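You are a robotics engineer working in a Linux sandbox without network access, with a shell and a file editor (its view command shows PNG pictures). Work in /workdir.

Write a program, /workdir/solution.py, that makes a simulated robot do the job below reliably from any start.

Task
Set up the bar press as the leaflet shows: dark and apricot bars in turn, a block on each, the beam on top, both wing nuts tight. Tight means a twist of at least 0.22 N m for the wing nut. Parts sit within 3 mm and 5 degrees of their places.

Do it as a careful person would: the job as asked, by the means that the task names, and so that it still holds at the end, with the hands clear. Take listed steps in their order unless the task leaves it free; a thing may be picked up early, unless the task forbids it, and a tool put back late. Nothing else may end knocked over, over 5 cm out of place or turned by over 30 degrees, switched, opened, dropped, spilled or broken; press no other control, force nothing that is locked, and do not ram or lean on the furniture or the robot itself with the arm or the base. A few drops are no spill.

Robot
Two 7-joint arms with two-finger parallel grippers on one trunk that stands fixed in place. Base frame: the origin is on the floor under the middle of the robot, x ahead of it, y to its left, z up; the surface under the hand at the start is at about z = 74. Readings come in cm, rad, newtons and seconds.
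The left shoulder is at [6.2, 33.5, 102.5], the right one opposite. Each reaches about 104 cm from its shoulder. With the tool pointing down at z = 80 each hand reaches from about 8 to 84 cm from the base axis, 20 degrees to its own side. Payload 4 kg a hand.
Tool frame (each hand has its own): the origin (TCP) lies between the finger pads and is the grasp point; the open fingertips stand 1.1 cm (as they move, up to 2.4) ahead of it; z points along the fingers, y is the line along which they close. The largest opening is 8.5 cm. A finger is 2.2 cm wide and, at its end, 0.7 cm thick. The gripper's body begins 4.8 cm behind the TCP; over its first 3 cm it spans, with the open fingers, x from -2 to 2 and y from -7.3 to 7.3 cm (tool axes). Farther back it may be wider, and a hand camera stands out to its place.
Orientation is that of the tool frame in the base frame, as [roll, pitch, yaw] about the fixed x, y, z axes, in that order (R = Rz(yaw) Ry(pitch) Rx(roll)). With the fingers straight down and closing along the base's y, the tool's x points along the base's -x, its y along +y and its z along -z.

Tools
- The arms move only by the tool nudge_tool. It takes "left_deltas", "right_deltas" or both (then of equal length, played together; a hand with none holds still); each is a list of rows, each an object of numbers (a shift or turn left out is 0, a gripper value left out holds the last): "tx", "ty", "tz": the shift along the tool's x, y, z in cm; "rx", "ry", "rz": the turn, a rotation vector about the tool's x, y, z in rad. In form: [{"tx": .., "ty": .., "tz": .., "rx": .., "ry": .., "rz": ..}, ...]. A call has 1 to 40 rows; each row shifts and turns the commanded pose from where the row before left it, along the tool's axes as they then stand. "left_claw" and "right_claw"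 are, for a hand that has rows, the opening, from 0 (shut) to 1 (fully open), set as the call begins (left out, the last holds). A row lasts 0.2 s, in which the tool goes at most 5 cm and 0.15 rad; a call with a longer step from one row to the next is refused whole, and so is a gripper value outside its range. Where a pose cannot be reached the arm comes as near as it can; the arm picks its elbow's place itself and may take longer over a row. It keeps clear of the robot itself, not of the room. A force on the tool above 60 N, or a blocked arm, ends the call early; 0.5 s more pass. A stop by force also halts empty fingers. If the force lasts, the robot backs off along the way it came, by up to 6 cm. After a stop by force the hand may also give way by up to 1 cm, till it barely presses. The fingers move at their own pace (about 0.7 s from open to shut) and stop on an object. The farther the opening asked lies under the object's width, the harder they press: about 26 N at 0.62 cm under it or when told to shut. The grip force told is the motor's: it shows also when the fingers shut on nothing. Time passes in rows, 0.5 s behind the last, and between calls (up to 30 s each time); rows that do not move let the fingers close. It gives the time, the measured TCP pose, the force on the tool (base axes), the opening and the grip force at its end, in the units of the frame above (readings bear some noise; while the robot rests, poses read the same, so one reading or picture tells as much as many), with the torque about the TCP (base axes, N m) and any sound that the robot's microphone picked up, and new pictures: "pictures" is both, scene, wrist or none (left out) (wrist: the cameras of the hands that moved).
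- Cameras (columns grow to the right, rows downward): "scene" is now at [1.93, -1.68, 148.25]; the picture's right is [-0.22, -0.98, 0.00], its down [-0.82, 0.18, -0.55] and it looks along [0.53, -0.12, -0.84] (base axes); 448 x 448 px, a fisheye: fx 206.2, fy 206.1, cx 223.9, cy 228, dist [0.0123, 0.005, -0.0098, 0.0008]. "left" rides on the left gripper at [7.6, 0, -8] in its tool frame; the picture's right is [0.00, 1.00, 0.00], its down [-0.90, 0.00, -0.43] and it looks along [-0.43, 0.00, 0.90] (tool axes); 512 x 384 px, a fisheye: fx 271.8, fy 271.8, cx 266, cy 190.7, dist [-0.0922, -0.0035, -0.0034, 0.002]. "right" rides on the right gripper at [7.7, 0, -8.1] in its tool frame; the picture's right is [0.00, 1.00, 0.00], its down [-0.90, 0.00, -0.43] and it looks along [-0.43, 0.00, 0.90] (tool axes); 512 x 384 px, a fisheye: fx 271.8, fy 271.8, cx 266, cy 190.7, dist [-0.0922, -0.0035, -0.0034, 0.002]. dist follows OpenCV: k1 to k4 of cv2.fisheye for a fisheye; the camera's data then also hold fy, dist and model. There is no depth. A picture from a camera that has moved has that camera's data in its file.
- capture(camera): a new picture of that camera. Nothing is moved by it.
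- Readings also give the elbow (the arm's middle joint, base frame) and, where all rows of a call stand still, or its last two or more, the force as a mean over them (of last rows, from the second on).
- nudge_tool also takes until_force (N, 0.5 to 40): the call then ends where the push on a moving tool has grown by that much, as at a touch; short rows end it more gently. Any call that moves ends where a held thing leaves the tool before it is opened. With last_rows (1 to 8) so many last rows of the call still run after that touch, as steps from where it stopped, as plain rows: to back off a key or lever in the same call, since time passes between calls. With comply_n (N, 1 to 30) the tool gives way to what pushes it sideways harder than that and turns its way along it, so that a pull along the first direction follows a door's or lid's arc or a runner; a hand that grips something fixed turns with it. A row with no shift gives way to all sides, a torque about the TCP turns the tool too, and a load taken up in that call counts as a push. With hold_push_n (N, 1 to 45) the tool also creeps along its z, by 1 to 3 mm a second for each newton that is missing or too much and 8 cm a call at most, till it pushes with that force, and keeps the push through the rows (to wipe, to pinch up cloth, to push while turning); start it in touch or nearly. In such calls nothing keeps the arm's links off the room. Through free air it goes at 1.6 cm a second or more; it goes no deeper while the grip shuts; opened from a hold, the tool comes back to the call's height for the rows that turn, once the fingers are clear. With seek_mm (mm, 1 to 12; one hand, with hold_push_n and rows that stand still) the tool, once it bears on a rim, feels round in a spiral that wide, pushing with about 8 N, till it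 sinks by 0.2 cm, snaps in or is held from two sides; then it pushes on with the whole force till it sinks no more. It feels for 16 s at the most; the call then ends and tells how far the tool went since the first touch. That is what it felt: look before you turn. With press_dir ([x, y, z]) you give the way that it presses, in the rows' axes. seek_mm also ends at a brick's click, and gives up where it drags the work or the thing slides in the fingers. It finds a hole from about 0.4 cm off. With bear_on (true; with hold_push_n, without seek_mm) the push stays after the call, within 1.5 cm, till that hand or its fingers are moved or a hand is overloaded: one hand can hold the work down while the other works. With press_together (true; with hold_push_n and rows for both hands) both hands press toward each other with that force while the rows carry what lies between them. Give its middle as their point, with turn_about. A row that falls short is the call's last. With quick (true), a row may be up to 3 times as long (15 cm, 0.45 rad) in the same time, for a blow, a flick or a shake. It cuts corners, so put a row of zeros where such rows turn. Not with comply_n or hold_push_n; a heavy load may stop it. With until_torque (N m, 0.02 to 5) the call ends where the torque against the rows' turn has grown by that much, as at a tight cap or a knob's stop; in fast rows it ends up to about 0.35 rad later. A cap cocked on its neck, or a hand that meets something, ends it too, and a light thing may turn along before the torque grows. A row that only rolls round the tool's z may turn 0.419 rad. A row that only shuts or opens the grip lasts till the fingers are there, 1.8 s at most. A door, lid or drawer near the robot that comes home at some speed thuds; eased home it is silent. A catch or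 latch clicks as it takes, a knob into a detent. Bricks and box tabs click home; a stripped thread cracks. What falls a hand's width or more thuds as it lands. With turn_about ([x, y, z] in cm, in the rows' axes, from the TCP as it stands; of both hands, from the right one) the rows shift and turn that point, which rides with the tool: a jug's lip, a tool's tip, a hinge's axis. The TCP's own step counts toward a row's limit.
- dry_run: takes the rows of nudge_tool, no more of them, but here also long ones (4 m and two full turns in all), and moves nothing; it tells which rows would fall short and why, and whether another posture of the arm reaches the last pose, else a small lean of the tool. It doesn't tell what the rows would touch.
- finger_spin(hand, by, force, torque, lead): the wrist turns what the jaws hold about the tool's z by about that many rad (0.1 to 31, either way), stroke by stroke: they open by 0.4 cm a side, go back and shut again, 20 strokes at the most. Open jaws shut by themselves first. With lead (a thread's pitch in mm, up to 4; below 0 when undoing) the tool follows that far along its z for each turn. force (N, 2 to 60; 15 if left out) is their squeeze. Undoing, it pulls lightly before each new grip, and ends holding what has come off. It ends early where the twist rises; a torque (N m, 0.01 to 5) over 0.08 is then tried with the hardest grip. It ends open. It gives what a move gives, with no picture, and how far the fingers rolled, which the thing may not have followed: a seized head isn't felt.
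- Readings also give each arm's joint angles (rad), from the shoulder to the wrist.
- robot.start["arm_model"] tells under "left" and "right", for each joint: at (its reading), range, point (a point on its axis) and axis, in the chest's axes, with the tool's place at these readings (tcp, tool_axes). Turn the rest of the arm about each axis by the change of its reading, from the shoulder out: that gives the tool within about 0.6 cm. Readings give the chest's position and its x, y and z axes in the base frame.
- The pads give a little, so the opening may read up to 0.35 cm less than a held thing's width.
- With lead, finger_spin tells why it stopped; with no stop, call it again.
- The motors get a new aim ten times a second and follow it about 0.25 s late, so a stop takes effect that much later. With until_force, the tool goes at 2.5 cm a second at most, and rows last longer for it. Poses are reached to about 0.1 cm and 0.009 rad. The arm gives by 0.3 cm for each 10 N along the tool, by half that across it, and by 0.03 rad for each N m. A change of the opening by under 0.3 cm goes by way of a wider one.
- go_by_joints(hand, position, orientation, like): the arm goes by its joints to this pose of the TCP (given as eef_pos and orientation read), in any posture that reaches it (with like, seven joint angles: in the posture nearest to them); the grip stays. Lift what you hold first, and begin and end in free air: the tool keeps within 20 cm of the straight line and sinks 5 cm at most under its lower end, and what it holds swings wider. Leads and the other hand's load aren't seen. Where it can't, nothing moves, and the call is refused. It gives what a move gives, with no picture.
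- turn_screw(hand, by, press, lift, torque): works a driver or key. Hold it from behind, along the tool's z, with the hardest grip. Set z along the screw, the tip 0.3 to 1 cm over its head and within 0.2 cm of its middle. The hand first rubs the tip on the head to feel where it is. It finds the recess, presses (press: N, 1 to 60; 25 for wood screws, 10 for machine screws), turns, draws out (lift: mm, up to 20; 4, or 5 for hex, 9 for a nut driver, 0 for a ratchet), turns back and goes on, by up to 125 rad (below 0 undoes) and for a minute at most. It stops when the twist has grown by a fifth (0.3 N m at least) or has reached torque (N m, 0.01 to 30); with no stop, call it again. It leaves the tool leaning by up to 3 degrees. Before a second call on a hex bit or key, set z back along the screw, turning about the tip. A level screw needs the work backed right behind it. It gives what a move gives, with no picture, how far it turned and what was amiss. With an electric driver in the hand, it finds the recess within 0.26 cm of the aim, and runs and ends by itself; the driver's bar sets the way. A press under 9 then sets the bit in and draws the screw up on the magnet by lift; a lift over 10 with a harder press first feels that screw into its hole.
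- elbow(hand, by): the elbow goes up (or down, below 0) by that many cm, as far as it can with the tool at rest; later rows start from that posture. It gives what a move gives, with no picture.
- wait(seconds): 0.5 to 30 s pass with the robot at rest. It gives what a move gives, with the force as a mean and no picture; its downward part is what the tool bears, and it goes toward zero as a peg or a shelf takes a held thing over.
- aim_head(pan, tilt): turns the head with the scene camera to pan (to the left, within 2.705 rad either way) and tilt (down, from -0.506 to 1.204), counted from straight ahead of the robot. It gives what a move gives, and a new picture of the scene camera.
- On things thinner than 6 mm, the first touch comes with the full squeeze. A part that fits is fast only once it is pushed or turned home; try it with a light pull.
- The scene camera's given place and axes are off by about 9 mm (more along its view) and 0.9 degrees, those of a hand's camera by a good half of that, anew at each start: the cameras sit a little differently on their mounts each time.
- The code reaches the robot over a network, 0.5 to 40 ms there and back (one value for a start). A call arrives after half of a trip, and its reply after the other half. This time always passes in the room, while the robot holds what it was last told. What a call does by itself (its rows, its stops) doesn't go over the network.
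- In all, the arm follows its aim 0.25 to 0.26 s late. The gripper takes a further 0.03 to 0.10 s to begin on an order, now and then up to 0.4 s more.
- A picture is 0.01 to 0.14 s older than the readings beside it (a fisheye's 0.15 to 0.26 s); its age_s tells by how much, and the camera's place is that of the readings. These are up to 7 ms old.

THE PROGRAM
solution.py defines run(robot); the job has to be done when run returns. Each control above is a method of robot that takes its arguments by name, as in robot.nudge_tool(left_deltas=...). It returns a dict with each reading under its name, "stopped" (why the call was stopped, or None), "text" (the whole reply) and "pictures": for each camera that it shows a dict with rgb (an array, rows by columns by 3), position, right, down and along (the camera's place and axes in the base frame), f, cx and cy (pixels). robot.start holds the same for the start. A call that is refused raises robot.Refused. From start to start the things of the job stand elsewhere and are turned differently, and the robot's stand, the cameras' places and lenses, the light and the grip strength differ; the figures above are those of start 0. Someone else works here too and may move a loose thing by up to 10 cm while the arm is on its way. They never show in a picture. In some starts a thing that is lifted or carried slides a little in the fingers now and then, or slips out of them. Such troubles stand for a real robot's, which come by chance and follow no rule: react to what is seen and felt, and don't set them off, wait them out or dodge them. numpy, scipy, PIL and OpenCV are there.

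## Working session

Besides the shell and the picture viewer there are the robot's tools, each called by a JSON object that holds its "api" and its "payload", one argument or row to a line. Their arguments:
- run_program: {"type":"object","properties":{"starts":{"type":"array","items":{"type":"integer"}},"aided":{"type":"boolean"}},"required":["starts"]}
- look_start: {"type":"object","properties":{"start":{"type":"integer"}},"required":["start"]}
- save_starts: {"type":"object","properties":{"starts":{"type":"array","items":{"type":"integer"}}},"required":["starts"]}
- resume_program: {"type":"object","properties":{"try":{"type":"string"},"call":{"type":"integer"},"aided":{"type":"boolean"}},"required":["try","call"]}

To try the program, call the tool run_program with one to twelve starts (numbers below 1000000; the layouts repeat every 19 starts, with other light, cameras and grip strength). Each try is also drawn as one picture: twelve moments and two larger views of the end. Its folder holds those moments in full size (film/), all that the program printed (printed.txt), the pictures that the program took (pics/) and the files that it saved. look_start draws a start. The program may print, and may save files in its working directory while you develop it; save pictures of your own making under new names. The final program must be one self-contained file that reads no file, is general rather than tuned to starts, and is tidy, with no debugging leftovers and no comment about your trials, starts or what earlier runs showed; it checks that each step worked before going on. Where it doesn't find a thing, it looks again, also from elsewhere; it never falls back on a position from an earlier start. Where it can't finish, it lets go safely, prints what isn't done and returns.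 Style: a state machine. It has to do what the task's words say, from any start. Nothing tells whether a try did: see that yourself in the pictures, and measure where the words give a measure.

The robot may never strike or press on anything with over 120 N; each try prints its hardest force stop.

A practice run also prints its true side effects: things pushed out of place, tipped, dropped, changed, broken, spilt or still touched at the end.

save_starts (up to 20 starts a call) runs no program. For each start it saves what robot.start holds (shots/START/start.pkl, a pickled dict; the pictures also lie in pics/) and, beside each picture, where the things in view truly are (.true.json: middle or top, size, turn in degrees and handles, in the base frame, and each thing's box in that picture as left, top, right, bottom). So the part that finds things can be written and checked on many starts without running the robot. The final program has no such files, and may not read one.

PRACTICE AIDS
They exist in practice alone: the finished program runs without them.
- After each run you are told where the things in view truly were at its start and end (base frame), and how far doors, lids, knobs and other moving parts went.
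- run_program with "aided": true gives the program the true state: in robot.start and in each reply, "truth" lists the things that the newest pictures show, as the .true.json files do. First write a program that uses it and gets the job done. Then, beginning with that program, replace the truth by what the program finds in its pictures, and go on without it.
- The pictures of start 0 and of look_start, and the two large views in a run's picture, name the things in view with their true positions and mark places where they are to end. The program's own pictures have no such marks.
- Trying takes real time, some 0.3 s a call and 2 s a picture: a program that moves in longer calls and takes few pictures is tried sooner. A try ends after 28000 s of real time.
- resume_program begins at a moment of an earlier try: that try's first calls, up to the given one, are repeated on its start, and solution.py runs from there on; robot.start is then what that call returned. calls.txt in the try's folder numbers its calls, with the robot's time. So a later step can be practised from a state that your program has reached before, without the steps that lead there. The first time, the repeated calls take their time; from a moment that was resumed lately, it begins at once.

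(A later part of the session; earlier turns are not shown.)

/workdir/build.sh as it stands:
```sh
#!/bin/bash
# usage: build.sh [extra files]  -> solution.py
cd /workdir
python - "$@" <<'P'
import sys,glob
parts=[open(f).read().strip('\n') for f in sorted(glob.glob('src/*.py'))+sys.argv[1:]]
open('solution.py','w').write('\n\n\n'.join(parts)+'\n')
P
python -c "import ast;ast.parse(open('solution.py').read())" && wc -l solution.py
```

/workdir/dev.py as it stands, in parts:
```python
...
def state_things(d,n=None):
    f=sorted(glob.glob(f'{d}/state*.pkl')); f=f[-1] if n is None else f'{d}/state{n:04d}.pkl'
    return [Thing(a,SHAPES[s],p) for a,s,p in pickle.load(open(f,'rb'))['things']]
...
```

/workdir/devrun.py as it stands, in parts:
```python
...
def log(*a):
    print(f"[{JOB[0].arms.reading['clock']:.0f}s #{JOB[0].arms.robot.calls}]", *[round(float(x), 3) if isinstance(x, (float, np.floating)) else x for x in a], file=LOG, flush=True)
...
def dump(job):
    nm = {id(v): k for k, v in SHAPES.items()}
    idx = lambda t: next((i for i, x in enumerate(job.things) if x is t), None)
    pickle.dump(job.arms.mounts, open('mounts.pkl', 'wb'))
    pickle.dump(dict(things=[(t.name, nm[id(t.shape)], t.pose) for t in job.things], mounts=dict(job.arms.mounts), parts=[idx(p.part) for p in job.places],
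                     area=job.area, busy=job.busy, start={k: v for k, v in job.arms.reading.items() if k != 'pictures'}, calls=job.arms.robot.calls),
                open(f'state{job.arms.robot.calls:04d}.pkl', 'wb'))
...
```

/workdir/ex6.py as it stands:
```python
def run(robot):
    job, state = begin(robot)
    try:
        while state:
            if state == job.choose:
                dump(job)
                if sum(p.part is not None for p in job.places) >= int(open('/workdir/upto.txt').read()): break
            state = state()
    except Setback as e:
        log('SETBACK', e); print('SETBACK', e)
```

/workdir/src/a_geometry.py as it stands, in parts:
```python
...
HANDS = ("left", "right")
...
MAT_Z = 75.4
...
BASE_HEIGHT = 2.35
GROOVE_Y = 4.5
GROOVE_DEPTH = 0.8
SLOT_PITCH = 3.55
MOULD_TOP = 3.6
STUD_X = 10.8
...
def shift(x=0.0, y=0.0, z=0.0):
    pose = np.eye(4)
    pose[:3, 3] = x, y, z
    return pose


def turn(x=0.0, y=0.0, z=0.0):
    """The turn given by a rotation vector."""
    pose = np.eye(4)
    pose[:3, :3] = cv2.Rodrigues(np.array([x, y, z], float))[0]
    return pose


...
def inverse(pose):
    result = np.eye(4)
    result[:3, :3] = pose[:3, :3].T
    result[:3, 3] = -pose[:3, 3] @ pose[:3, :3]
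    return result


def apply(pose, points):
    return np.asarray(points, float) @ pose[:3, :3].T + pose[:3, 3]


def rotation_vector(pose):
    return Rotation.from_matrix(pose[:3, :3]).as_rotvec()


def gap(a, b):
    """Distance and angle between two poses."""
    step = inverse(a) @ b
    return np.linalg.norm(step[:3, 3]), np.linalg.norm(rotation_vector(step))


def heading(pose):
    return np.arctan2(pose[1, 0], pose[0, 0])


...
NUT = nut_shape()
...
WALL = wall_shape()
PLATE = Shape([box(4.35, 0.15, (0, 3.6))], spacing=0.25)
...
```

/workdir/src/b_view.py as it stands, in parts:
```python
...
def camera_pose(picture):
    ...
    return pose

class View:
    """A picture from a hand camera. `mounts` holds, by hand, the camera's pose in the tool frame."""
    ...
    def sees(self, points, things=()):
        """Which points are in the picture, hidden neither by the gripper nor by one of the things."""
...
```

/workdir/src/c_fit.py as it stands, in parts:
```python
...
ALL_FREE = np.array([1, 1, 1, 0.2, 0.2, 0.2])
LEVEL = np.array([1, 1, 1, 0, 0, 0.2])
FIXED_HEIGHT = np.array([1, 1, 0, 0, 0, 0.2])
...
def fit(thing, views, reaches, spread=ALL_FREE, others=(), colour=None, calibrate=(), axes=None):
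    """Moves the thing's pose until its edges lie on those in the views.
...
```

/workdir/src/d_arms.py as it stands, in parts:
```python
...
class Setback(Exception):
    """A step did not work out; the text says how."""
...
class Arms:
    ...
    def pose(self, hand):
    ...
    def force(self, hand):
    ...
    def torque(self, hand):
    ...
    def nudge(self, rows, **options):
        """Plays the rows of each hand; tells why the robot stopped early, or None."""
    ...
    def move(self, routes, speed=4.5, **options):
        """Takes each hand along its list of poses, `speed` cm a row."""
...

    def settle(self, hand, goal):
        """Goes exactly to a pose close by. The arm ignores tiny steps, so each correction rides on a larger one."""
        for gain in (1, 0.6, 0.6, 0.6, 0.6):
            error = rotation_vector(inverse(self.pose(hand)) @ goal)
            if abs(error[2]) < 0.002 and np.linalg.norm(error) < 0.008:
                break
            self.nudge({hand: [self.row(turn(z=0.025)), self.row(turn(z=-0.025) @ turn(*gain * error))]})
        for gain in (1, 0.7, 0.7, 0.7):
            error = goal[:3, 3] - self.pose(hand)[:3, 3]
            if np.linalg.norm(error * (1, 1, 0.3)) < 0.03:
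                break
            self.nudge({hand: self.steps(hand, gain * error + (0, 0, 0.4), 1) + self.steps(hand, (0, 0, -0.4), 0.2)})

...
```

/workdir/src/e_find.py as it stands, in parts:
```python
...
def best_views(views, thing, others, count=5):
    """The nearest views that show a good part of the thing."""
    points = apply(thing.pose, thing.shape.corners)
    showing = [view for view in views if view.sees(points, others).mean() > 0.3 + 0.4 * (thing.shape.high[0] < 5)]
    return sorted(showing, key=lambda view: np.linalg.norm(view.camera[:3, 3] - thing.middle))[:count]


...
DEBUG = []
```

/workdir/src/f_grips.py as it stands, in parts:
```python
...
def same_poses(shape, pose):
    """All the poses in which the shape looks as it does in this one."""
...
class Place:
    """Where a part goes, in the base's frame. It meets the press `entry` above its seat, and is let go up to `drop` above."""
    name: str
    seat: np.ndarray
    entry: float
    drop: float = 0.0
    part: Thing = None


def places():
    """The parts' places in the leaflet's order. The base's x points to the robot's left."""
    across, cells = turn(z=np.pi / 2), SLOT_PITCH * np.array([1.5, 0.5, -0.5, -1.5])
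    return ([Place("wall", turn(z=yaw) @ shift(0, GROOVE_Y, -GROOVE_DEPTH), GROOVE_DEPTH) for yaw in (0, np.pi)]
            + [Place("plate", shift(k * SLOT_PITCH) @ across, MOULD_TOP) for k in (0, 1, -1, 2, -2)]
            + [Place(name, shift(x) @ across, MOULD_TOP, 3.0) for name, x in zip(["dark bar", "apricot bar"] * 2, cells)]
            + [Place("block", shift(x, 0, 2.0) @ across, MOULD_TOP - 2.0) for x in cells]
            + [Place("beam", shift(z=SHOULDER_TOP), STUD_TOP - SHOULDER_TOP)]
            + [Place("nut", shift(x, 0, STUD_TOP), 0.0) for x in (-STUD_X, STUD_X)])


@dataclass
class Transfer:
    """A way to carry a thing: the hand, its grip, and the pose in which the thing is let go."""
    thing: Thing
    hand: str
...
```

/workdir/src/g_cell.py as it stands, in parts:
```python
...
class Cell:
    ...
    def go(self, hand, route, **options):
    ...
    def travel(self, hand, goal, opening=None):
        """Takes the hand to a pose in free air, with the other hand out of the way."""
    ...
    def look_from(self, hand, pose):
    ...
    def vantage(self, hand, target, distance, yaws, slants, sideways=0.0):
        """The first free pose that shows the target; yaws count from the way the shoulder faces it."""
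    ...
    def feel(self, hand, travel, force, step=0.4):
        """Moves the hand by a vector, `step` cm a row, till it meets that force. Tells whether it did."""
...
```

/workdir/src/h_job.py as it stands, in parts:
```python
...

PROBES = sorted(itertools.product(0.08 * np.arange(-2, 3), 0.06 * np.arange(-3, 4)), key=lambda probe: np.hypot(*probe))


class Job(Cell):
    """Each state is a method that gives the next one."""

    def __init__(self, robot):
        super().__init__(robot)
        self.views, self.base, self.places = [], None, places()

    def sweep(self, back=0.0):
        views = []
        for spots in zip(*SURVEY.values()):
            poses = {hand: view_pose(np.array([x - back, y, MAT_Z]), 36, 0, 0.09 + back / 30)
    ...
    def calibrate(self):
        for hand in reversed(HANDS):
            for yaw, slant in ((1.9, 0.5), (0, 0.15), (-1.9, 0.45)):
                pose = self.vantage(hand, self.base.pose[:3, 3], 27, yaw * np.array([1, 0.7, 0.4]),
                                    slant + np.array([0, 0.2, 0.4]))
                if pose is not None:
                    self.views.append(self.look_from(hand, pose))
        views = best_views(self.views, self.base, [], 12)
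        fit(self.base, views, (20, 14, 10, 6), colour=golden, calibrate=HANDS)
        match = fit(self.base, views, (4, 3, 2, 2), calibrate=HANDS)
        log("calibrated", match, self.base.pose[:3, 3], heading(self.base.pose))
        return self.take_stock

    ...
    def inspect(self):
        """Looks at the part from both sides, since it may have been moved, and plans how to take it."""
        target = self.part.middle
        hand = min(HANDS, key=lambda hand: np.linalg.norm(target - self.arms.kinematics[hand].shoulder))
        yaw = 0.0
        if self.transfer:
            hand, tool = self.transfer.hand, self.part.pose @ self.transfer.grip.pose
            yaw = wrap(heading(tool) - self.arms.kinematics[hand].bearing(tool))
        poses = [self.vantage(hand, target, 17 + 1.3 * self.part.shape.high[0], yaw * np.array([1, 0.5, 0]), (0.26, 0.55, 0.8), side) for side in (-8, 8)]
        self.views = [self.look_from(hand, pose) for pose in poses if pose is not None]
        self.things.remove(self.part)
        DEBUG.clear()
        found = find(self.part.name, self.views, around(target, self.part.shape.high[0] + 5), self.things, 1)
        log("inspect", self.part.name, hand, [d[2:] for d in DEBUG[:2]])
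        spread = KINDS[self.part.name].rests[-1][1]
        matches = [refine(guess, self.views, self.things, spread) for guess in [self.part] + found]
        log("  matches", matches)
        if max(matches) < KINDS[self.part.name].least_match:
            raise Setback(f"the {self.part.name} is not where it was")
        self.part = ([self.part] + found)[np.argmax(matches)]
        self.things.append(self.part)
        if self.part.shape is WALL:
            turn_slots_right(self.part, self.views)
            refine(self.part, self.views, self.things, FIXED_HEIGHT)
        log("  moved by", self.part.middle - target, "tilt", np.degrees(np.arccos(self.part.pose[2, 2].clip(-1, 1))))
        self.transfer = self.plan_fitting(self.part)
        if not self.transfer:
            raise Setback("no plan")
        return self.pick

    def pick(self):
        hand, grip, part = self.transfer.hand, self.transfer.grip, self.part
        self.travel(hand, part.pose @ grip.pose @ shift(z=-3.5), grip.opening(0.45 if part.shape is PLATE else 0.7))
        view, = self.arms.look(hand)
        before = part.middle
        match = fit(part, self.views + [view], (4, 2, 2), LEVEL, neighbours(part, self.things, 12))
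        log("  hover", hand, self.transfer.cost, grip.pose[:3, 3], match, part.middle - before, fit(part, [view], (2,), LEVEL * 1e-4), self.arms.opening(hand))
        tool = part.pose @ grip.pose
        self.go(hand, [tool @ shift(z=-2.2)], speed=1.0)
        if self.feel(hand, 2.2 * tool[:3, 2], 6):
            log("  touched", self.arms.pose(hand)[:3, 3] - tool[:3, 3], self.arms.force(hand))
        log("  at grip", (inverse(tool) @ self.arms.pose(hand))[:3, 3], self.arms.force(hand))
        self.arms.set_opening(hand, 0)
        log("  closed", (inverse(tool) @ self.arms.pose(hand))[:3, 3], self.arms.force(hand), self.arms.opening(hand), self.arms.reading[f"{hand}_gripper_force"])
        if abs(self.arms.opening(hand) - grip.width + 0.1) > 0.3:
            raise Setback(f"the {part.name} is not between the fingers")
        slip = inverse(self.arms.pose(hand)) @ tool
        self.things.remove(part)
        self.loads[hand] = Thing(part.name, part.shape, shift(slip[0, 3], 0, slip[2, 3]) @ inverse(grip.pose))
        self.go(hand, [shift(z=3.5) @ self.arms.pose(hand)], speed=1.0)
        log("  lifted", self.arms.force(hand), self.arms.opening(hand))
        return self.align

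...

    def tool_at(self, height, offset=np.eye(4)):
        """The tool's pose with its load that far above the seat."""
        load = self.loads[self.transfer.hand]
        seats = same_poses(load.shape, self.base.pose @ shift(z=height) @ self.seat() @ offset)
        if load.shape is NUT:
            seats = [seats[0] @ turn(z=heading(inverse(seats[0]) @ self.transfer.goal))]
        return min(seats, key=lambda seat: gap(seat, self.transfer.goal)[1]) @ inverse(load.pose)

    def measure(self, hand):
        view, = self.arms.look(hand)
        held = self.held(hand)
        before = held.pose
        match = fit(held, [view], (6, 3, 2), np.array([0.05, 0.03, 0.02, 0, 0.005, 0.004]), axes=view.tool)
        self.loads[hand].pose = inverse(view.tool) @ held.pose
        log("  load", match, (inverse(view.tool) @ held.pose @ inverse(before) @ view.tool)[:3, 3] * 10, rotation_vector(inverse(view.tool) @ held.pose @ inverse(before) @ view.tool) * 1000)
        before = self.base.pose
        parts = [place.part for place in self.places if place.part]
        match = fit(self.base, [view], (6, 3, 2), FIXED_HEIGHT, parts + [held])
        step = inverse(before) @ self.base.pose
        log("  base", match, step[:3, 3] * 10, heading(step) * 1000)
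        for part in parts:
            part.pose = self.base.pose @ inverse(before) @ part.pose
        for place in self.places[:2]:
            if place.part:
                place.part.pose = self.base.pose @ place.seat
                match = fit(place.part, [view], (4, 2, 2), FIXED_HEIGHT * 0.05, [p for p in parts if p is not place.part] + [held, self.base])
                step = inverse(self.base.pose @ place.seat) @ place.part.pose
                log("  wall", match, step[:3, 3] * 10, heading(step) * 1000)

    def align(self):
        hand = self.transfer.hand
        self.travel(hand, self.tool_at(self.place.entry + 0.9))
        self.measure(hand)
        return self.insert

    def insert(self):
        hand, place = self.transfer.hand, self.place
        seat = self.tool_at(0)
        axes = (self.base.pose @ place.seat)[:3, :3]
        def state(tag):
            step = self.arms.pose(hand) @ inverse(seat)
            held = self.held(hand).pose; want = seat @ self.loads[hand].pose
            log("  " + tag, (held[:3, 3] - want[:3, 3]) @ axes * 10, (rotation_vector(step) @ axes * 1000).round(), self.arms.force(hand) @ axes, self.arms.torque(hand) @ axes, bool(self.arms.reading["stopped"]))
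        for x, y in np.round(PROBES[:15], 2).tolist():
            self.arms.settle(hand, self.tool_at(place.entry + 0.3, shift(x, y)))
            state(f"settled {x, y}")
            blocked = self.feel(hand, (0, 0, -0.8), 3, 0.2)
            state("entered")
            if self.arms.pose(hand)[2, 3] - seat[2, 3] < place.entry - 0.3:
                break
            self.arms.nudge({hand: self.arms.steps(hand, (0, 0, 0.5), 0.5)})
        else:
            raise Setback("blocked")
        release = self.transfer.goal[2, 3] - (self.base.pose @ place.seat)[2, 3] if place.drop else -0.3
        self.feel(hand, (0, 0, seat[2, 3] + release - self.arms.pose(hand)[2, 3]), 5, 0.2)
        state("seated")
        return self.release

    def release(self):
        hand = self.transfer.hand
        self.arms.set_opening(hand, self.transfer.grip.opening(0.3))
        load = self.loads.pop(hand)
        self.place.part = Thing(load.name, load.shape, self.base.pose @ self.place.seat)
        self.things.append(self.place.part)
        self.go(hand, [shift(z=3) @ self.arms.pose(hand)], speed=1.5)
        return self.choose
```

```bash
cd /workdir && python - <<'E'
s=open('src/d_arms.py').read()
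s=s.replace('''    def settle(self, hand, goal):
        """Goes exactly to a pose close by. The arm ignores tiny steps, so each correction rides on a larger one."""
''','''    def settle(self, hand, goal, tip):
        """Goes to a pose close by, exactly for the point `tip` of the tool frame.

        The arm ignores tiny steps, so each correction rides on a larger one.
        """
        self.move({hand: [goal]}, speed=0.5)
''')
s=s.replace("if abs(error[2]) < 0.002 and np.linalg.norm(error) < 0.008:","if abs(error[2]) < 0.003 and np.linalg.norm(error) < 0.01:")
s=s.replace("for gain in (1, 0.6, 0.6, 0.6, 0.6):","for gain in (0.8, 0.6, 0.6, 0.6):")
s=s.replace("error = goal[:3, 3] - self.pose(hand)[:3, 3]","error = apply(goal, tip) - apply(self.pose(hand), tip)")
s=s.replace("for gain in (1, 0.7, 0.7, 0.7):","for gain in (0.9, 0.7, 0.7, 0.7):")
open('src/d_arms.py','w').write(s)
s=open('src/h_job.py').read()
a=s.index("    def tool_at("); b=s.index("    def measure(")
s=s[:a]+'''    def tool_at(self, height, offset=np.eye(4)):
        """The tool's pose with its load that far above the seat, and offset in the base's axes."""
        load, seat = self.loads[self.transfer.hand], self.seat()
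        middle = shift(*seat[:3, 3])
        seats = same_poses(load.shape, self.base.pose @ shift(z=height) @ middle @ offset @ inverse(middle) @ seat)
        if load.shape is NUT:
            seats = [seats[0] @ turn(z=heading(inverse(seats[0]) @ self.transfer.goal))]
        return min(seats, key=lambda seat: gap(seat, self.transfer.goal)[1]) @ inverse(load.pose)

    def height(self):
        """How far the load is above its seat."""
        return self.arms.pose(self.transfer.hand)[2, 3] - self.tool_at(0)[2, 3]

'''+s[b:]
a=s.index("    def align("); b=s.index("    def release(")
s=s[:a]+'''    def align(self):
        hand = self.transfer.hand
        self.travel(hand, self.tool_at(self.place.entry + 1.0, self.place.slant))
        return self.insert

    def state(self, tag):
        hand = self.transfer.hand
        seat, axes = self.tool_at(0), self.base.pose[:3, :3]
        step = self.arms.pose(hand) @ inverse(seat)
        held = self.held(hand).pose; want = seat @ self.loads[hand].pose
        log("  " + tag, (held[:3, 3] - want[:3, 3]) @ axes * 10, (rotation_vector(step) @ axes * 1000).round(), self.arms.force(hand) @ axes, self.arms.torque(hand) @ axes, bool(self.arms.reading["stopped"]))

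    def insert(self):
        hand, place = self.transfer.hand, self.place
        for count, (x, y) in enumerate(place.probes):
            if count % 3 == 0:
                self.measure(hand)
            aim = self.tool_at(place.entry + 0.3 + place.dip, shift(x, y) @ place.slant)
            tip = apply(inverse(self.tool_at(0)) @ self.base.pose, self.seat()[:3, 3] + (8.8 * (place.dip > 0), 0, 0))
            self.arms.settle(hand, aim, tip)
            self.state(f"settled {x, y}")
            self.feel(hand, (0, 0, -0.8), 2.5, 0.15)
            self.state("entered")
            if self.height() < place.entry + place.dip - 0.3:
                break
            self.arms.nudge({hand: self.arms.steps(hand, (0, 0, 0.5), 0.5)})
        else:
            raise Setback("blocked")
        if place.name == "wall":
            self.feel(hand, 0.7 * self.base.pose[:3, 0], 2.5, 0.1)
            self.state("slid")
            level = self.tool_at(0)
            level[:3, 3] = self.arms.pose(hand)[:3, 3] - (0, 0, 0.35)
            self.go(hand, [level], speed=0.3, until_force=4)
            self.state("level")
        release = self.transfer.goal[2, 3] - (self.base.pose @ place.seat)[2, 3] if place.drop else -0.3
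        self.feel(hand, (0, 0, release - self.height()), 5, 0.2)
        self.state("seated")
        if place.name == "wall":
            self.feel(hand, 0.25 * (self.base.pose @ place.seat)[:3, 1], 2.0, 0.1)
            self.state("outward")
        return self.release

'''+s[b:]
a=s.index("PROBES ="); b=s.index("\n\nclass Job")
s=s[:a].rstrip('\n')+"\n"+s[b:]
open('src/h_job.py','w').write(s)
s=open('src/f_grips.py').read()
s=s.replace('''    part: Thing = None

''','''    part: Thing = None

    @property
    def dip(self):
        return 0.44 * (self.name == "wall")

    @property
    def slant(self):
        return shift(x=-0.3) @ turn(y=0.05) if self.name == "wall" else np.eye(4)

    @property
    def probes(self):
        steps = (0, 0.06, -0.06, 0.12, -0.12, 0.18, -0.18)
        if self.name == "wall":
            return [(0, y) for y in steps]
        return sorted(itertools.product(steps, (0, 0.12, -0.12)), key=lambda probe: np.hypot(*probe))[:13]

''')
open('src/f_grips.py','w').write(s)
E
./build.sh devrun.py ex6.py; echo 15 > upto.txt
```

```text
1295 solution.py
```

{"api": "resume_program", "payload": {
  "try": "012_start3",
  "call": 37,
  "aided": true
}}

```text
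start 3: the program ran to its end; ended at 114 s after 23 calls; force stops 0; side effects: press wall1 is still touched; picture: runs/022_start3/film.png
truly, at the start (base frame, cm): press base middle [51.8, 6.0, 80.7], turned -90.0 degrees; side wall middle [56.4, 31.0, 78.1], turned -90.0 degrees; side wall middle [61.2, 31.0, 78.1], turned -90.0 degrees; cross plate middle [36.0, 28.5, 77.6], turned -90.0 degrees; cross plate middle [39.4, 28.5, 77.6], turned -90.0 degrees; cross plate middle [42.8, 28.5, 77.6], turned -90.0 degrees; cross plate middle [46.2, 28.5, 77.6], turned -90.0 degrees; cross plate middle [49.6, 28.5, 77.6], turned -90.0 degrees; dark bar middle [57.1, -22.5, 76.8], turned 145.0 degrees; press block middle [37.5, -13.0, 77.2], turned 155.0 degrees; apricot bar middle [69.1, -28.2, 75.5], turned 36.0 degrees; press block middle [30.5, -24.0, 77.2], turned -165.0 degrees; dark bar middle [41.3, -39.1, 75.7], turned -131.0 degrees; press block middle [45.9, -13.7, 77.2], turned 15.0 degrees; apricot bar middle [50.7, -39.5, 75.0], turned -56.0 degrees; press block middle [39.5, -30.4, 77.2], turned 116.0 degrees
truly, at the end (base frame, cm): press base middle [51.8, 6.1, 80.7], turned -90.0 degrees; side wall middle [56.4, 31.0, 78.1], turned -90.0 degrees; side wall middle [47.3, 6.2, 79.7], turned 90.0 degrees; cross plate middle [36.0, 28.5, 77.6], turned -90.0 degrees; cross plate middle [39.4, 28.5, 77.6], turned -90.0 degrees; cross plate middle [42.8, 28.5, 77.6], turned -90.0 degrees; cross plate middle [46.2, 28.5, 77.6], turned -90.0 degrees; cross plate middle [49.6, 28.5, 77.6], turned -90.0 degrees; dark bar middle [57.1, -22.5, 76.8], turned 145.0 degrees; press block middle [37.5, -13.0, 77.2], turned 155.0 degrees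; apricot bar middle [69.1, -28.2, 75.5], turned 36.0 degrees; press block middle [30.5, -24.0, 77.2], turned -165.0 degrees; dark bar middle [41.3, -39.1, 75.7], turned -131.0 degrees; press block middle [45.9, -13.7, 77.2], turned 15.0 degrees; apricot bar middle [50.7, -39.5, 75.0], turned -56.0 degrees; press block middle [39.5, -30.4, 77.2], turned 116.0 degrees
SETBACK the left arm was stopped on its way: stopped in row 6 (left hand): the force on the tool changed by as much as was asked; the commanded pose now lies on the row's line, as far along as the tool got
```

```bash
cd /workdir && cat runs/022_start3/log.txt | cut -c1-160
```

```text
[87s #43] inspect wall left [(0.74, array([0.63]))]
[87s #43]   matches [np.float64(0.840782122905028), np.float64(0.6348314606741573)]
[87s #43]   moved by [-0.01 -0.    0.  ] tilt 0.0
[91s #46]   hover left 0.004 [-0.    0.    5.12] 0.857 [0.02 0.01 0.14] 0.802 2.42
[94s #48]   at grip [0.05 0.05 0.1 ] [0.  0.5 0.7]
[95s #49]   closed [0.05 0.05 0.07] [-0.5  0.5 -0.4] 1.02 26.7
[97s #50]   lifted [0.8 0.1 0.3] 1.02
[105s #53]   load 0.709 [0.65 0.41 0.06] [-0.   -0.19  2.66]
[105s #53]   base 0.972 [ 0.77  0.22 -0.  ] -0.755
[110s #57]   settled (0, 0) [-3.16  0.37 15.57] [ 1. 52. -3.] [-0.1  0.3 -0.2] [0.04 0.01 0.01] False
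[111s #58]   entered [-2.86  0.2   8.07] [ 3. 52. -3.] [-0.2  1.1 -0.5] [ 0.05 -0.01 -0.01] False
[113s #59]   slid [-1.26 -0.12  8.67] [ 1. 52. -1.] [-0.5 -1.1 -0.8] [0.01 0.04 0.02] True
[114s #60] SETBACK the left arm was stopped on its way: stopped in row 6 (left hand): the force on the tool changed by as much as was asked; the commanded pose 
```

```bash
cd /workdir && python - <<'E'
s=open('src/h_job.py').read()
s=s.replace("""            level = self.tool_at(0)
            level[:3, 3] = self.arms.pose(hand)[:3, 3] - (0, 0, 0.35)
            self.go(hand, [level], speed=0.3, until_force=4)
""","""            foot = apply(inverse(self.tool_at(0)) @ self.base.pose, self.seat()[:3, 3])
            level = shift(*apply(self.arms.pose(hand), foot) - apply(self.tool_at(0), foot) - 0.03 * self.base.pose[:3, 0] - (0, 0, 0.35)) @ self.tool_at(0)
            self.arms.move({hand: [level]}, speed=0.3, until_force=4)
""")
s=s.replace("""        match = fit(self.base, views, (4, 3, 2, 2), calibrate=HANDS)
""","""        fit(self.base, views, (4, 3), calibrate=HANDS)
        self.base.pose[2, 3] = MAT_Z + BASE_HEIGHT
        match = fit(self.base, views, (4, 3, 2, 2), ALL_FREE * (1, 1, 0, 1, 1, 1), calibrate=HANDS, axes=self.base.pose)
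""")
s=s.replace("np.array([0.05, 0.03, 0.02, 0, 0.005, 0.004])","np.array([0.01, 0.03, 0.01, 0, 0.001, 0.004])")
s=s.replace("match = fit(self.base, [view], (6, 3, 2), FIXED_HEIGHT, parts + [held])","match = fit(self.base, [view], (6, 3, 2), FIXED_HEIGHT * 0.03, parts + [held])")
s=s.replace("""(4, 2, 2), LEVEL, neighbours""","""(4, 2, 2), FIXED_HEIGHT if part.shape in (WALL, PLATE) else LEVEL, neighbours""")
open('src/h_job.py','w').write(s)
E
cat > t4.py <<'E'
exec(open('/workdir/dev.py').read())
L=[pickle.load(open(f,'rb')) for f in sorted(glob.glob('runs/012_start3/view*.pkl'))][:14]
m={v[1]:inverse(v[2])@camera_pose(v[0]) for v in L[::-1]}; V=[View(*v,m) for v in L]
B=[t for t in state_things('runs/012_start3') if t.name=='base'][0]; views=best_views(V,B,[],12)
fit(B,views,(20,14,10,6),colour=golden,calibrate=HANDS); fit(B,views,(4,3),calibrate=HANDS); print(m['left'][:3,3])
B.pose[2,3]=77.75; print(fit(B,views,(4,3,2,2),ALL_FREE*(1,1,0,1,1,1),calibrate=HANDS,axes=B.pose),B.pose[:3,3],m['left'][:3,3])
D=pickle.load(open('v/state3.pkl','rb')); D['mounts']=dict(m); D['things']=[(n,s,B.pose if n=='base' else p) for n,s,p in D['things']]; pickle.dump(D,open('v/state3.pkl','wb'))
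E
python t4.py; ./build.sh devrun.py ex6.py
```

```text
[ 7.72  0.54 -8.64]
0.9449348465741908 [51.8   6.01 77.75] [ 7.75  0.55 -8.49]
1297 solution.py
```

{"api": "resume_program", "payload": {
  "try": "012_start3",
  "call": 37,
  "aided": true
}}

```text
start 3: the program ran to its end; ended at 278 s after 159 calls; force stops 0; side effects: press plate4 is still touched; picture: runs/023_start3/film.png
truly, at the start (base frame, cm): press base middle [51.8, 6.0, 80.7], turned -90.0 degrees; side wall middle [56.4, 31.0, 78.1], turned -90.0 degrees; side wall middle [61.2, 31.0, 78.1], turned -90.0 degrees; cross plate middle [36.0, 28.5, 77.6], turned -90.0 degrees; cross plate middle [39.4, 28.5, 77.6], turned -90.0 degrees; cross plate middle [42.8, 28.5, 77.6], turned -90.0 degrees; cross plate middle [46.2, 28.5, 77.6], turned -90.0 degrees; cross plate middle [49.6, 28.5, 77.6], turned -90.0 degrees; dark bar middle [57.1, -22.5, 76.8], turned 145.0 degrees; press block middle [37.5, -13.0, 77.2], turned 155.0 degrees; apricot bar middle [69.1, -28.2, 75.5], turned 36.0 degrees; press block middle [30.5, -24.0, 77.2], turned -165.0 degrees; dark bar middle [41.3, -39.1, 75.7], turned -131.0 degrees; press block middle [45.9, -13.7, 77.2], turned 15.0 degrees; apricot bar middle [50.7, -39.5, 75.0], turned -56.0 degrees; press block middle [39.5, -30.4, 77.2], turned 116.0 degrees
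truly, at the end (base frame, cm): press base middle [51.8, 6.0, 80.7], turned -90.0 degrees; side wall middle [56.3, 6.1, 79.0], turned -90.0 degrees; side wall middle [47.3, 6.1, 79.0], turned 90.0 degrees; cross plate middle [36.0, 28.5, 77.6], turned -90.0 degrees; cross plate middle [39.4, 28.5, 77.6], turned -90.0 degrees; cross plate middle [42.8, 28.5, 77.6], turned -90.0 degrees; cross plate middle [46.2, 28.5, 77.6], turned -90.0 degrees; cross plate middle [48.4, 6.1, 83.5], turned 0.0 degrees; dark bar middle [57.1, -22.5, 76.8], turned 145.0 degrees; press block middle [37.5, -13.0, 77.2], turned 155.0 degrees; apricot bar middle [69.1, -28.2, 75.5], turned 36.0 degrees; press block middle [30.5, -24.0, 77.2], turned -165.0 degrees; dark bar middle [41.3, -39.1, 75.7], turned -131.0 degrees; press block middle [45.9, -13.7, 77.2], turned 15.0 degrees; apricot bar middle [50.7, -39.5, 75.0], turned -56.0 degrees; press block middle [39.5, -30.4, 77.2], turned 116.0 degrees
SETBACK blocked
```

```bash
cd /workdir && cat runs/023_start3/log.txt | cut -c1-160
```

```text
[87s #43] inspect wall left [(0.74, array([0.67]))]
[87s #43]   matches [np.float64(0.8659217877094972), np.float64(0.6647887323943662)]
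[87s #43]   moved by [0.02 0.03 0.  ] tilt 0.0
[91s #46]   hover left 0.003 [-0.    0.    5.12] 0.847 [ 0.01 -0.01  0.  ] 0.794 2.39
[94s #48]   at grip [0.02 0.02 0.1 ] [0.3 0.6 0.4]
[95s #49]   closed [0.04 0.02 0.07] [-0.2  0.5 -0.7] 0.99 27.2
[97s #50]   lifted [ 0.4  0.2 -1.7] 0.99
[105s #53]   load 0.65 [-0.02  0.55  0.01] [0.   0.   3.08]
[105s #53]   base 0.918 [0.04 0.49 0.  ] -0.943
[111s #58]   settled (0, 0) [-2.6 -0.3 15.4] [-2. 52. -1.] [ 0.1 -0.4  0.1] [-0.01  0.02 -0.02] False
[112s #59]   entered [-2.91  0.31  7.3 ] [-2. 52. -1.] [-0.7  0.1 -0.9] [ 0.01 -0.01 -0.03] False
[114s #60]   slid [0.09 0.12 8.1 ] [-2. 54. -1.] [-1.4  0.2 -0.3] [-0.    0.07 -0.01] True
[116s #61]   level [0.26 0.03 4.05] [-0.  3.  1.] [-0.9  0.8 -0.3] [ 0.01  0.03 -0.02] False
[117s #62]   seated [ 0.66  0.13 -1.65] [-0.  1.  1.] [-0.3  1.7  2.5] [-0.    0.01 -0.07] False
[119s #63]   outward [ 0.66  0.43 -1.65] [-0.  1. -1.] [ 0.6 -0.9  0.8] [-0.02  0.04 -0.03] True
[131s #71] inspect wall left [(0.76, array([0.67]))]
[131s #71]   matches [np.float64(0.8823529411764706), np.float64(0.6601123595505618)]
[131s #71]   moved by [0.05 0.03 0.  ] tilt 0.0
[135s #74]   hover left 0.003 [-0.    0.    5.12] 0.839 [0.01 0.   0.  ] 0.803 2.45
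[138s #76]   at grip [-0.    0.03  0.08] [0.  0.9 0.1]
[138s #77]   closed [-0.    0.02  0.07] [-0.9  0.8  0.2] 1.0 26.6
[140s #78]   lifted [-0.2  0.5 -1.5] 1.0
[146s #81]   load 0.593 [0.02 0.55 0.01] [0.   0.05 2.31]
[146s #81]   base 0.739 [ 0.03 -0.13 -0.  ] -3.265
[146s #81]   wall 0.774 [ 1.4  -1.64 -0.  ] -2.077
[151s #86]   settled (0, 0) [-3.65  0.2  16.29] [ 3. 51. -3.] [-0.4 -1.  -1.1] [ 0.01 -0.01 -0.  ] False
[152s #87]   entered [-3.05 -0.69  7.79] [ 1. 51. -3.] [-2.   -0.11  0.1 ] [-0.05  0.02 -0.02] False
[154s #88]   slid [ 0.95 -0.53  8.8 ] [-4. 53. -4.] [-0.39 -1.    0.5 ] [-0.01 -0.04  0.01] True
[156s #89]   level [ 0.87 -0.47  4.42] [3. 1. 3.] [ 0.21 -2.9  -0.8 ] [-0.13  0.07 -0.01] False
[158s #90]   seated [ 0.87 -0.58 -1.47] [1. 1. 3.] [-0.49 -2.4   0.4 ] [-0.13 -0.04  0.  ] False
[159s #91]   outward [ 0.87 -0.51 -1.48] [6. 1. 3.] [ 0.51 -0.8   2.  ] [-0.02  0.02  0.  ] True
[171s #99] inspect plate left [(0.56, array([0.])), (0.48, array([0.51]))]
[171s #99]   matches [0.0, np.float64(0.51010101010101)]
[171s #99]   moved by [-0.04 -3.59  0.  ] tilt 0.0
[175s #102]   hover left 0.003 [-0.    0.    4.36] 0.406 [-0.01  0.01  0.  ] 0.267 1.17
[178s #104]   at grip [-0.02  0.03  0.04] [0.3 1.1 0.8]
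[179s #105]   closed [ 0.   -0.01 -0.03] [ 0.8  0.4 -0.2] 0.3 21.9
[181s #106]   lifted [ 0.6 -0.2 -0.6] 0.3
[186s #109]   load 0.028 [0.   0.04 0.  ] [-0.    0.   -0.16]
[186s #109]   base 0.848 [-0.31  0.57  0.  ] 2.937
[186s #109]   wall 0.639 [-0.04 -1.45 -0.  ] -0.034
[186s #109]   wall 0.768 [ 0.5  0.7 -0. ] 2.347
[192s #114]   settled (0, 0) [-0.17 -0.24 39.4 ] [-1. -1. -1.] [-0.   1.  -0.9] [ 0.01  0.01 -0.01] False
[194s #115]   entered [-0.08  0.46 34.  ] [ 1. -1. -1.] [-0.4 -0.5 -0.1] [0.02 0.03 0.01] True
[197s #119]   settled (0.06, 0) [ 0.53  0.06 39.2 ] [-1. -1. -1.] [ 0.5  0.1 -0.4] [ 0.01 -0.07 -0.  ] False
[199s #120]   entered [ 1.42  0.06 34.  ] [ 1. -1. -1.] [-0.5  0.9  0.2] [-0.01 -0.04  0.01] True
[203s #124]   settled (-0.06, 0) [-0.67  0.16 38.9 ] [-1. -1. -1.] [ 0.3  0.3 -1. ] [-0.05 -0.01 -0.01] False
[204s #125]   entered [-0.78  0.65 33.9 ] [ 1. -1. -1.] [ 0.7 -0.6  0.5] [ 0.02 -0.04 -0.02] True
[206s #128]   load 0.169 [-0.    0.23  0.  ] [ 0.   -0.01  1.53]
[206s #128]   base 0.941 [-0.13  0.09  0.  ] 0.406
[206s #128]   wall 0.672 [ 0.21 -1.63 -0.  ] -1.879
[206s #128]   wall 0.743 [ 0.46  0.76 -0.  ] 1.686
[209s #131]   settled (0, 0.12) [-0.02  1.49 39.1 ] [-1. -1. -1.] [ 0.4 -1.3 -0.4] [-0.05 -0.01 -0.01] False
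[211s #132]   entered [-0.02  1.89 34.  ] [ 1. -1. -1.] [0.5 0.  0.5] [ 0.01 -0.03  0.01] True
[218s #139]   settled (0, -0.12) [ 0.14 -0.82 39.7 ] [ 1.  0. -1.] [-0.9  0.7 -0.2] [-0.01 -0.03 -0.  ] False
[220s #140]   entered [-0.22 -1.31 33.8 ] [ 1. -1. -1.] [0.8 0.2 0.7] [ 0.05 -0.02  0.02] True
[222s #143]   settled (0.12, 0) [ 1.14 -0.02 39.5 ] [ 1.  0. -1.] [-0.2 -0.6  0.5] [-0.01 -0.   -0.01] False
[224s #144]   entered [ 0.94 -0.21 34.  ] [ 1.  0. -1.] [-0.7 -0.1  0.5] [0.03 0.03 0.05] True
[226s #147]   load 0.089 [0.  0.1 0. ] [-0.    0.01  0.76]
[226s #147]   base 0.974 [-0.05 -0.1  -0.  ] 0.464
[226s #147]   wall 0.685 [ 0.26 -1.6  -0.  ] -1.144
[226s #147]   wall 0.779 [ 0.55  0.96 -0.  ] 0.88
[231s #152]   settled (-0.12, 0) [-1.09 -0.14 38.2 ] [ 1.  0. -1.] [-0.4 -0.3 -0.9] [ 0.02 -0.    0.03] False
[233s #153]   entered [-1.19 -0.43 34.  ] [ 1.  0. -1.] [-0.2  0.5  0.1] [ 0.05  0.01 -0.  ] True
[237s #157]   settled (0.06, 0.12) [ 0.71  0.97 39.4 ] [-1.  0. -1.] [ 0.1 -1.  -0.7] [-0.02  0.03  0.01] False
[239s #158]   entered [ 0.21  1.37 33.9 ] [ 1.  0. -1.] [-0.5 -0.9  0.4] [ 0.06 -0.03  0.02] True
[244s #163]   settled (0.06, -0.12) [ 0.82 -1.14 39.59] [ 1.  0. -1.] [ 0.2 -0.2 -0.9] [ 0.01 -0.01  0.01] False
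[245s #164]   entered [ 0.61 -0.53 34.  ] [ 1.  0. -1.] [ 1.  -0.8  0.7] [ 0.03 -0.01 -0.  ] True
[247s #167]   load 0.172 [0.01 0.01 0.  ] [ 0.    0.03 -0.02]
[247s #167]   base 0.904 [-0.04 -0.11 -0.  ] -0.981
[247s #167]   wall 0.651 [ 0.26 -1.54 -0.  ] -1.572
[247s #167]   wall 0.75 [ 0.53  0.85 -0.  ] 1.795
[252s #172]   settled (-0.06, 0.12) [-0.07  0.98 38.6 ] [1. 0. 0.] [-0.3 -0.9 -0.9] [-0.02  0.01 -0.01] False
[254s #173]   entered [-0.58  1.08 34.  ] [1. 0. 0.] [-0.2 -0.1  0.8] [-0.02  0.01 -0.01] True
[257s #176]   settled (-0.06, -0.12) [-0.77 -1.11 38.69] [-1.  0.  0.] [0.8 0.3 0.3] [-0.02  0.01  0.03] False
[259s #177]   entered [-0.87 -0.72 33.99] [1. 0. 0.] [-0.6 -1.7  0.5] [-0.    0.02  0.02] True
[265s #183]   settled (0.12, 0.12) [ 0.33  1.38 38.4 ] [1. 0. 0.] [ 0.3  0.  -0.2] [-0.04 -0.04 -0.02] False
[266s #184]   entered [ 0.32  1.58 34.  ] [1. 0. 0.] [-0.6 -0.6 -0. ] [ 0.01 -0.01  0.03] True
[268s #187]   load 0.071 [-0. -0. -0.] [0.  0.  0.2]
[268s #187]   base 0.934 [-0.08  0.02  0.  ] 0.912
[268s #187]   wall 0.664 [ 0.27 -1.55 -0.  ] -2.04
[268s #187]   wall 0.725 [ 0.33  0.77 -0.  ] 1.389
[275s #194]   settled (0.12, -0.12) [ 1.   -1.19 39.19] [3. 1. 3.] [-0.   0.  -0.4] [-0.01  0.05 -0.03] False
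[277s #195]   entered [ 0.7  -1.48 33.79] [3. 1. 3.] [-1.   0.2  0.1] [ 0.04  0.02 -0.  ] True
[278s #196] SETBACK blocked
```

```bash
cd /workdir && python - <<'E'
s=open('src/a_geometry.py').read()
s=s.replace("GROOVE_DEPTH = 0.8","GROOVE_DEPTH = 0.95").replace("MOULD_TOP = 3.6","MOULD_TOP = 3.45")
open('src/a_geometry.py','w').write(s)
s=open('src/e_find.py').read()
s=s.replace("""    showing = [view for view in views if view.sees(points, others).mean() > 0.3 + 0.4 * (thing.shape.high[0] < 5)]
""","""    showing = [view for view in views
               if view.sees(points).mean() > 0.3 + 0.4 * (thing.shape.high[0] < 5) and view.sees(points, others).mean() > 0.3]
""")
open('src/e_find.py','w').write(s)
import pickle
D=pickle.load(open('runs/023_start3/state0093.pkl','rb'))
for i in D['parts'][:2]: D['things'][i][2][2,3]-=0.15
pickle.dump(D,open('v/state3b.pkl','wb'))
E
echo /workdir/v/state3b.pkl > resume.txt; ./build.sh devrun.py ex6.py; ls runs/023_start3/state*
```

```text
1298 solution.py
runs/023_start3/state0037.pkl
runs/023_start3/state0065.pkl
runs/023_start3/state0093.pkl
```

{"api": "resume_program", "payload": {
  "try": "023_start3",
  "call": 93,
  "aided": true
}}

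```text
start 3: the program ran to its end; ended at 329 s after 102 calls; force stops 0; side effects: none; picture: runs/024_start3/film.png
truly, at the start (base frame, cm): press base middle [51.8, 6.0, 80.7], turned -90.0 degrees; side wall middle [56.4, 31.0, 78.1], turned -90.0 degrees; side wall middle [61.2, 31.0, 78.1], turned -90.0 degrees; cross plate middle [36.0, 28.5, 77.6], turned -90.0 degrees; cross plate middle [39.4, 28.5, 77.6], turned -90.0 degrees; cross plate middle [42.8, 28.5, 77.6], turned -90.0 degrees; cross plate middle [46.2, 28.5, 77.6], turned -90.0 degrees; cross plate middle [49.6, 28.5, 77.6], turned -90.0 degrees; dark bar middle [57.1, -22.5, 76.8], turned 145.0 degrees; press block middle [37.5, -13.0, 77.2], turned 155.0 degrees; apricot bar middle [69.1, -28.2, 75.5], turned 36.0 degrees; press block middle [30.5, -24.0, 77.2], turned -165.0 degrees; dark bar middle [41.3, -39.1, 75.7], turned -131.0 degrees; press block middle [45.9, -13.7, 77.2], turned 15.0 degrees; apricot bar middle [50.7, -39.5, 75.0], turned -56.0 degrees; press block middle [39.5, -30.4, 77.2], turned 116.0 degrees
truly, at the end (base frame, cm): press base middle [51.8, 6.0, 80.7], turned -90.0 degrees; side wall middle [56.3, 6.0, 79.0], turned -90.0 degrees; side wall middle [47.3, 6.0, 79.0], turned 90.0 degrees; cross plate middle [51.8, 9.6, 79.6], turned 0.0 degrees; cross plate middle [51.7, 13.2, 79.6], turned 0.0 degrees; cross plate middle [42.7, 28.5, 77.6], turned -90.0 degrees; cross plate middle [51.7, 2.4, 79.6], turned 0.0 degrees; cross plate middle [51.7, 6.0, 79.6], turned 0.0 degrees; dark bar middle [57.1, -22.5, 76.8], turned 145.0 degrees; press block middle [37.5, -13.0, 77.2], turned 155.0 degrees; apricot bar middle [69.1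, -28.2, 75.5], turned 36.0 degrees; press block middle [30.5, -24.0, 77.2], turned -165.0 degrees; dark bar middle [41.3, -39.1, 75.7], turned -131.0 degrees; press block middle [45.9, -13.7, 77.2], turned 15.0 degrees; apricot bar middle [50.7, -39.5, 75.0], turned -56.0 degrees; press block middle [39.5, -30.4, 77.2], turned 116.0 degrees
SETBACK the plate is not where it was
```

```bash
cd /workdir && cat runs/024_start3/log.txt | cut -c1-160
```

```text
[172s #99] inspect plate left [(0.53, array([0.92]))]
[172s #99]   matches [np.float64(0.925), np.float64(0.925)]
[172s #99]   moved by [-0.05 -0.08  0.  ] tilt 0.0
[175s #102]   hover left 0.003 [-0.    0.    4.36] 0.804 [-0.01 -0.    0.  ] 0.56 1.17
[178s #104]   at grip [ 0.02 -0.02  0.11] [ 0.3  0.5 -0.1]
[179s #105]   closed [ 0.02 -0.03  0.1 ] [ 0.9 -0.5  2.4] 0.31 21.7
[181s #106]   lifted [ 0.2 -0.3 -0.4] 0.31
[186s #109]   load 0.732 [-0.02  0.55 -0.  ] [-0.   -0.02  2.94]
[186s #109]   base 0.9 [-0.38  0.42  0.  ] 3.559
[186s #109]   wall 0.711 [-0.3  -0.64 -0.  ] -1.851
[186s #109]   wall 0.831 [ 0.54  0.5  -0.  ] 2.119
[192s #114]   settled (0, 0) [-0.19 -0.35 37.6 ] [-2. -3. -1.] [ 0.2 -0.3  0.8] [ 0.01  0.03 -0.01] False
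[193s #115]   entered [ 0.1   0.26 29.5 ] [-2. -3. -1.] [1.6 0.3 0.1] [-0.03  0.02 -0.02] False
[198s #116]   seated [-0.22 -0.2   0.5 ] [-2. -3. -1.] [-0.7  0.5  0.7] [ 0.05 -0.02 -0.02] True
[212s #125] inspect plate right [(0.68, array([0.95]))]
[212s #125]   matches [np.float64(0.9431818181818182), np.float64(0.9431818181818182)]
[212s #125]   moved by [-0.01 -0.05  0.  ] tilt 0.0
[215s #128]   hover right 0.003 [ 0.   -0.    4.36] 0.926 [-0. -0.  0.] 0.637 1.2
[218s #130]   at grip [-0.01  0.01  0.05] [0.1 0.6 0. ]
[219s #131]   closed [-0.01  0.01  0.06] [0.  0.9 0.1] 0.27 22.0
[221s #132]   lifted [-0.1  0.  -0.3] 0.27
[226s #135]   load 0.795 [-0.02 -0.1  -0.01] [ 0.   -0.    0.32]
[226s #135]   base 0.827 [ 0.27 -0.96 -0.  ] -0.674
[226s #135]   wall 0.775 [-0.04 -0.03 -0.  ] 2.367
[226s #135]   wall 0.819 [ 0.17 -0.29  0.  ] -3.612
[229s #137]   settled (0, 0) [-0.02  0.21 37.17] [-2. -3.  2.] [-0.4 -0.4 -0.1] [ 0.   -0.02  0.05] False
[230s #138]   entered [ 0.19 -0.08 29.67] [-2. -1.  2.] [-0.2 -0.9  0.3] [ 0.02  0.   -0.02] False
[235s #139]   seated [-0.01  0.3   0.77] [-1.  6.  3.] [ 0.3 -0.5  0.8] [0.05 0.01 0.01] True
[252s #148] inspect plate left [(0.59, array([0.9]))]
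[252s #148]   matches [np.float64(0.9), np.float64(0.90625)]
[252s #148]   moved by [-0.1  -0.07  0.  ] tilt 0.0
[255s #151]   hover left 0.056 [-0.    0.    4.36] 0.821 [-0.01 -0.01  0.  ] 0.585 1.21
[258s #153]   at grip [ 0.   -0.04  0.12] [-0.2  0.1  0.6]
[259s #154]   closed [ 0.   -0.04  0.13] [-0.3  0.  -0.3] 0.29 21.5
[261s #155]   lifted [-0.3 -0.1 -0.4] 0.29
[266s #158]   load 0.696 [-0.02  0.57 -0.  ] [ 0.   -0.02  3.51]
[266s #158]   base 0.83 [-0.33  0.65  0.  ] -0.004
[266s #158]   wall 0.718 [-0.39 -0.23  0.  ] 0.854
[266s #158]   wall 0.748 [ 0.02  0.24 -0.  ] 0.706
[270s #161]   settled (0, 0) [-0.06  0.07 37.13] [-5. -3.  2.] [ 0.5 -0.1  0.5] [ 0.02 -0.02 -0.01] False
[271s #162]   entered [ 0.15  0.04 29.93] [-6. -1.  2.] [ 0.  -0.3  0.7] [ 0.02  0.01 -0.01] False
[276s #163]   seated [-0.08 -0.04  0.43] [-4. -1.  2.] [-0.5 -0.1  0.6] [ 0.06 -0.01 -0.01] True
[293s #172] inspect plate right [(0.55, array([0.95]))]
[293s #172]   matches [np.float64(0.9523809523809523), np.float64(0.9523809523809523)]
[293s #172]   moved by [-0.09  0.04  0.  ] tilt 0.0
[297s #175]   hover right 0.463 [-2.3  -0.    4.36] 0.909 [ 0.   -0.01  0.  ] 0.782 1.19
[300s #177]   at grip [ 0.05 -0.03  0.11] [ 1.  -0.8  0.3]
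[301s #178]   closed [ 0.05 -0.02  0.09] [-0.4  0.8  0.1] 0.26 22.2
[303s #179]   lifted [ 0.6 -0.4  0. ] 0.26
[309s #182]   load 0.811 [-0.01 -0.1  -0.  ] [ 0.   -0.    1.27]
[309s #182]   base 0.942 [ 0.14 -0.69 -0.  ] 1.659
[309s #182]   wall 0.901 [ 0.25 -0.1  -0.  ] -0.028
[309s #182]   wall 0.849 [-0.58  0.11 -0.  ] -5.648
[315s #188]   settled (0, 0) [ 0.21  0.1  37.87] [-2.  0.  2.] [0.5 0.2 0.2] [-0.01  0.02 -0.01] False
[317s #189]   entered [ 0.1   0.66 28.69] [-1.  0.  2.] [-0.1 -0.1  0.2] [-0.02 -0.04 -0.  ] False
[321s #190]   seated [0.17 0.55 0.47] [-2.  0.  2.] [-0.5 -0.5  0.8] [0. 0. 0.] True
[329s #195] inspect plate right [(0.71, array([0.])), (0.53, array([0.]))]
[329s #195]   matches [0.0]
[329s #195] SETBACK the plate is not where it was
```

```bash
cd /workdir && python - <<'E'
s=open('src/h_job.py').read()
a=s.index("        poses = [self.vantage(hand, target, 17"); b=s.index("        self.things.remove(self.part)\n        DEBUG")
s=s[:a]+'''        poses = ((each, self.vantage(each, target, 17 + 1.3 * self.part.shape.high[0], yaw * np.array([1, 0.5, 0]), (0.26, 0.55, 0.8), side))
                 for each in (hand, other_hand(hand)) for side in (-8, 8, 0))
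        self.views = [self.look_from(*pair) for pair in itertools.islice((pair for pair in poses if pair[1] is not None), 2)]
'''+s[b:]
open('src/h_job.py','w').write(s)
E
ls runs/024_start3/state*; echo /workdir/runs/024_start3/state0192.pkl > resume.txt; ./build.sh devrun.py ex6.py; echo 16 > upto.txt
```

```text
runs/024_start3/state0093.pkl
runs/024_start3/state0118.pkl
runs/024_start3/state0141.pkl
runs/024_start3/state0165.pkl
runs/024_start3/state0192.pkl
1299 solution.py
```

{"api": "resume_program", "payload": {
  "try": "024_start3",
  "call": 192,
  "aided": true
}}

```text
start 3: the program ran to its end; ended at 377 s after 37 calls; force stops 0; side effects: press bar0 is still touched; picture: runs/025_start3/film.png
truly, at the start (base frame, cm): press base middle [51.8, 6.0, 80.7], turned -90.0 degrees; side wall middle [56.4, 31.0, 78.1], turned -90.0 degrees; side wall middle [61.2, 31.0, 78.1], turned -90.0 degrees; cross plate middle [36.0, 28.5, 77.6], turned -90.0 degrees; cross plate middle [39.4, 28.5, 77.6], turned -90.0 degrees; cross plate middle [42.8, 28.5, 77.6], turned -90.0 degrees; cross plate middle [46.2, 28.5, 77.6], turned -90.0 degrees; cross plate middle [49.6, 28.5, 77.6], turned -90.0 degrees; dark bar middle [57.1, -22.5, 76.8], turned 145.0 degrees; press block middle [37.5, -13.0, 77.2], turned 155.0 degrees; apricot bar middle [69.1, -28.2, 75.5], turned 36.0 degrees; press block middle [30.5, -24.0, 77.2], turned -165.0 degrees; dark bar middle [41.3, -39.1, 75.7], turned -131.0 degrees; press block middle [45.9, -13.7, 77.2], turned 15.0 degrees; apricot bar middle [50.7, -39.5, 75.0], turned -56.0 degrees; press block middle [39.5, -30.4, 77.2], turned 116.0 degrees
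truly, at the end (base frame, cm): press base middle [51.8, 6.0, 80.7], turned -90.0 degrees; side wall middle [56.3, 6.1, 79.0], turned -90.0 degrees; side wall middle [47.3, 6.1, 79.0], turned 90.0 degrees; cross plate middle [51.8, 9.6, 79.6], turned 0.0 degrees; cross plate middle [51.5, 13.3, 81.2], turned 0.0 degrees; cross plate middle [51.8, -1.1, 79.6], turned -180.0 degrees; cross plate middle [51.7, 2.4, 79.6], turned 0.0 degrees; cross plate middle [51.8, 6.0, 79.6], turned 0.0 degrees; dark bar middle [55.9, -21.4, 76.8], turned 151.0 degrees; press block middle [37.5, -13.0, 77.2], turned 155.0 degrees; apricot bar middle [69.1, -28.2, 75.5], turned 36.0 degrees; press block middle [30.5, -24.0, 77.2], turned -165.0 degrees; dark bar middle [41.3, -39.1, 75.7], turned -131.0 degrees; press block middle [45.9, -13.7, 77.2], turned 15.0 degrees; apricot bar middle [50.7, -39.5, 75.0], turned -56.0 degrees; press block middle [39.5, -30.4, 77.2], turned 116.0 degrees
SETBACK the dark bar is not between the fingers
```

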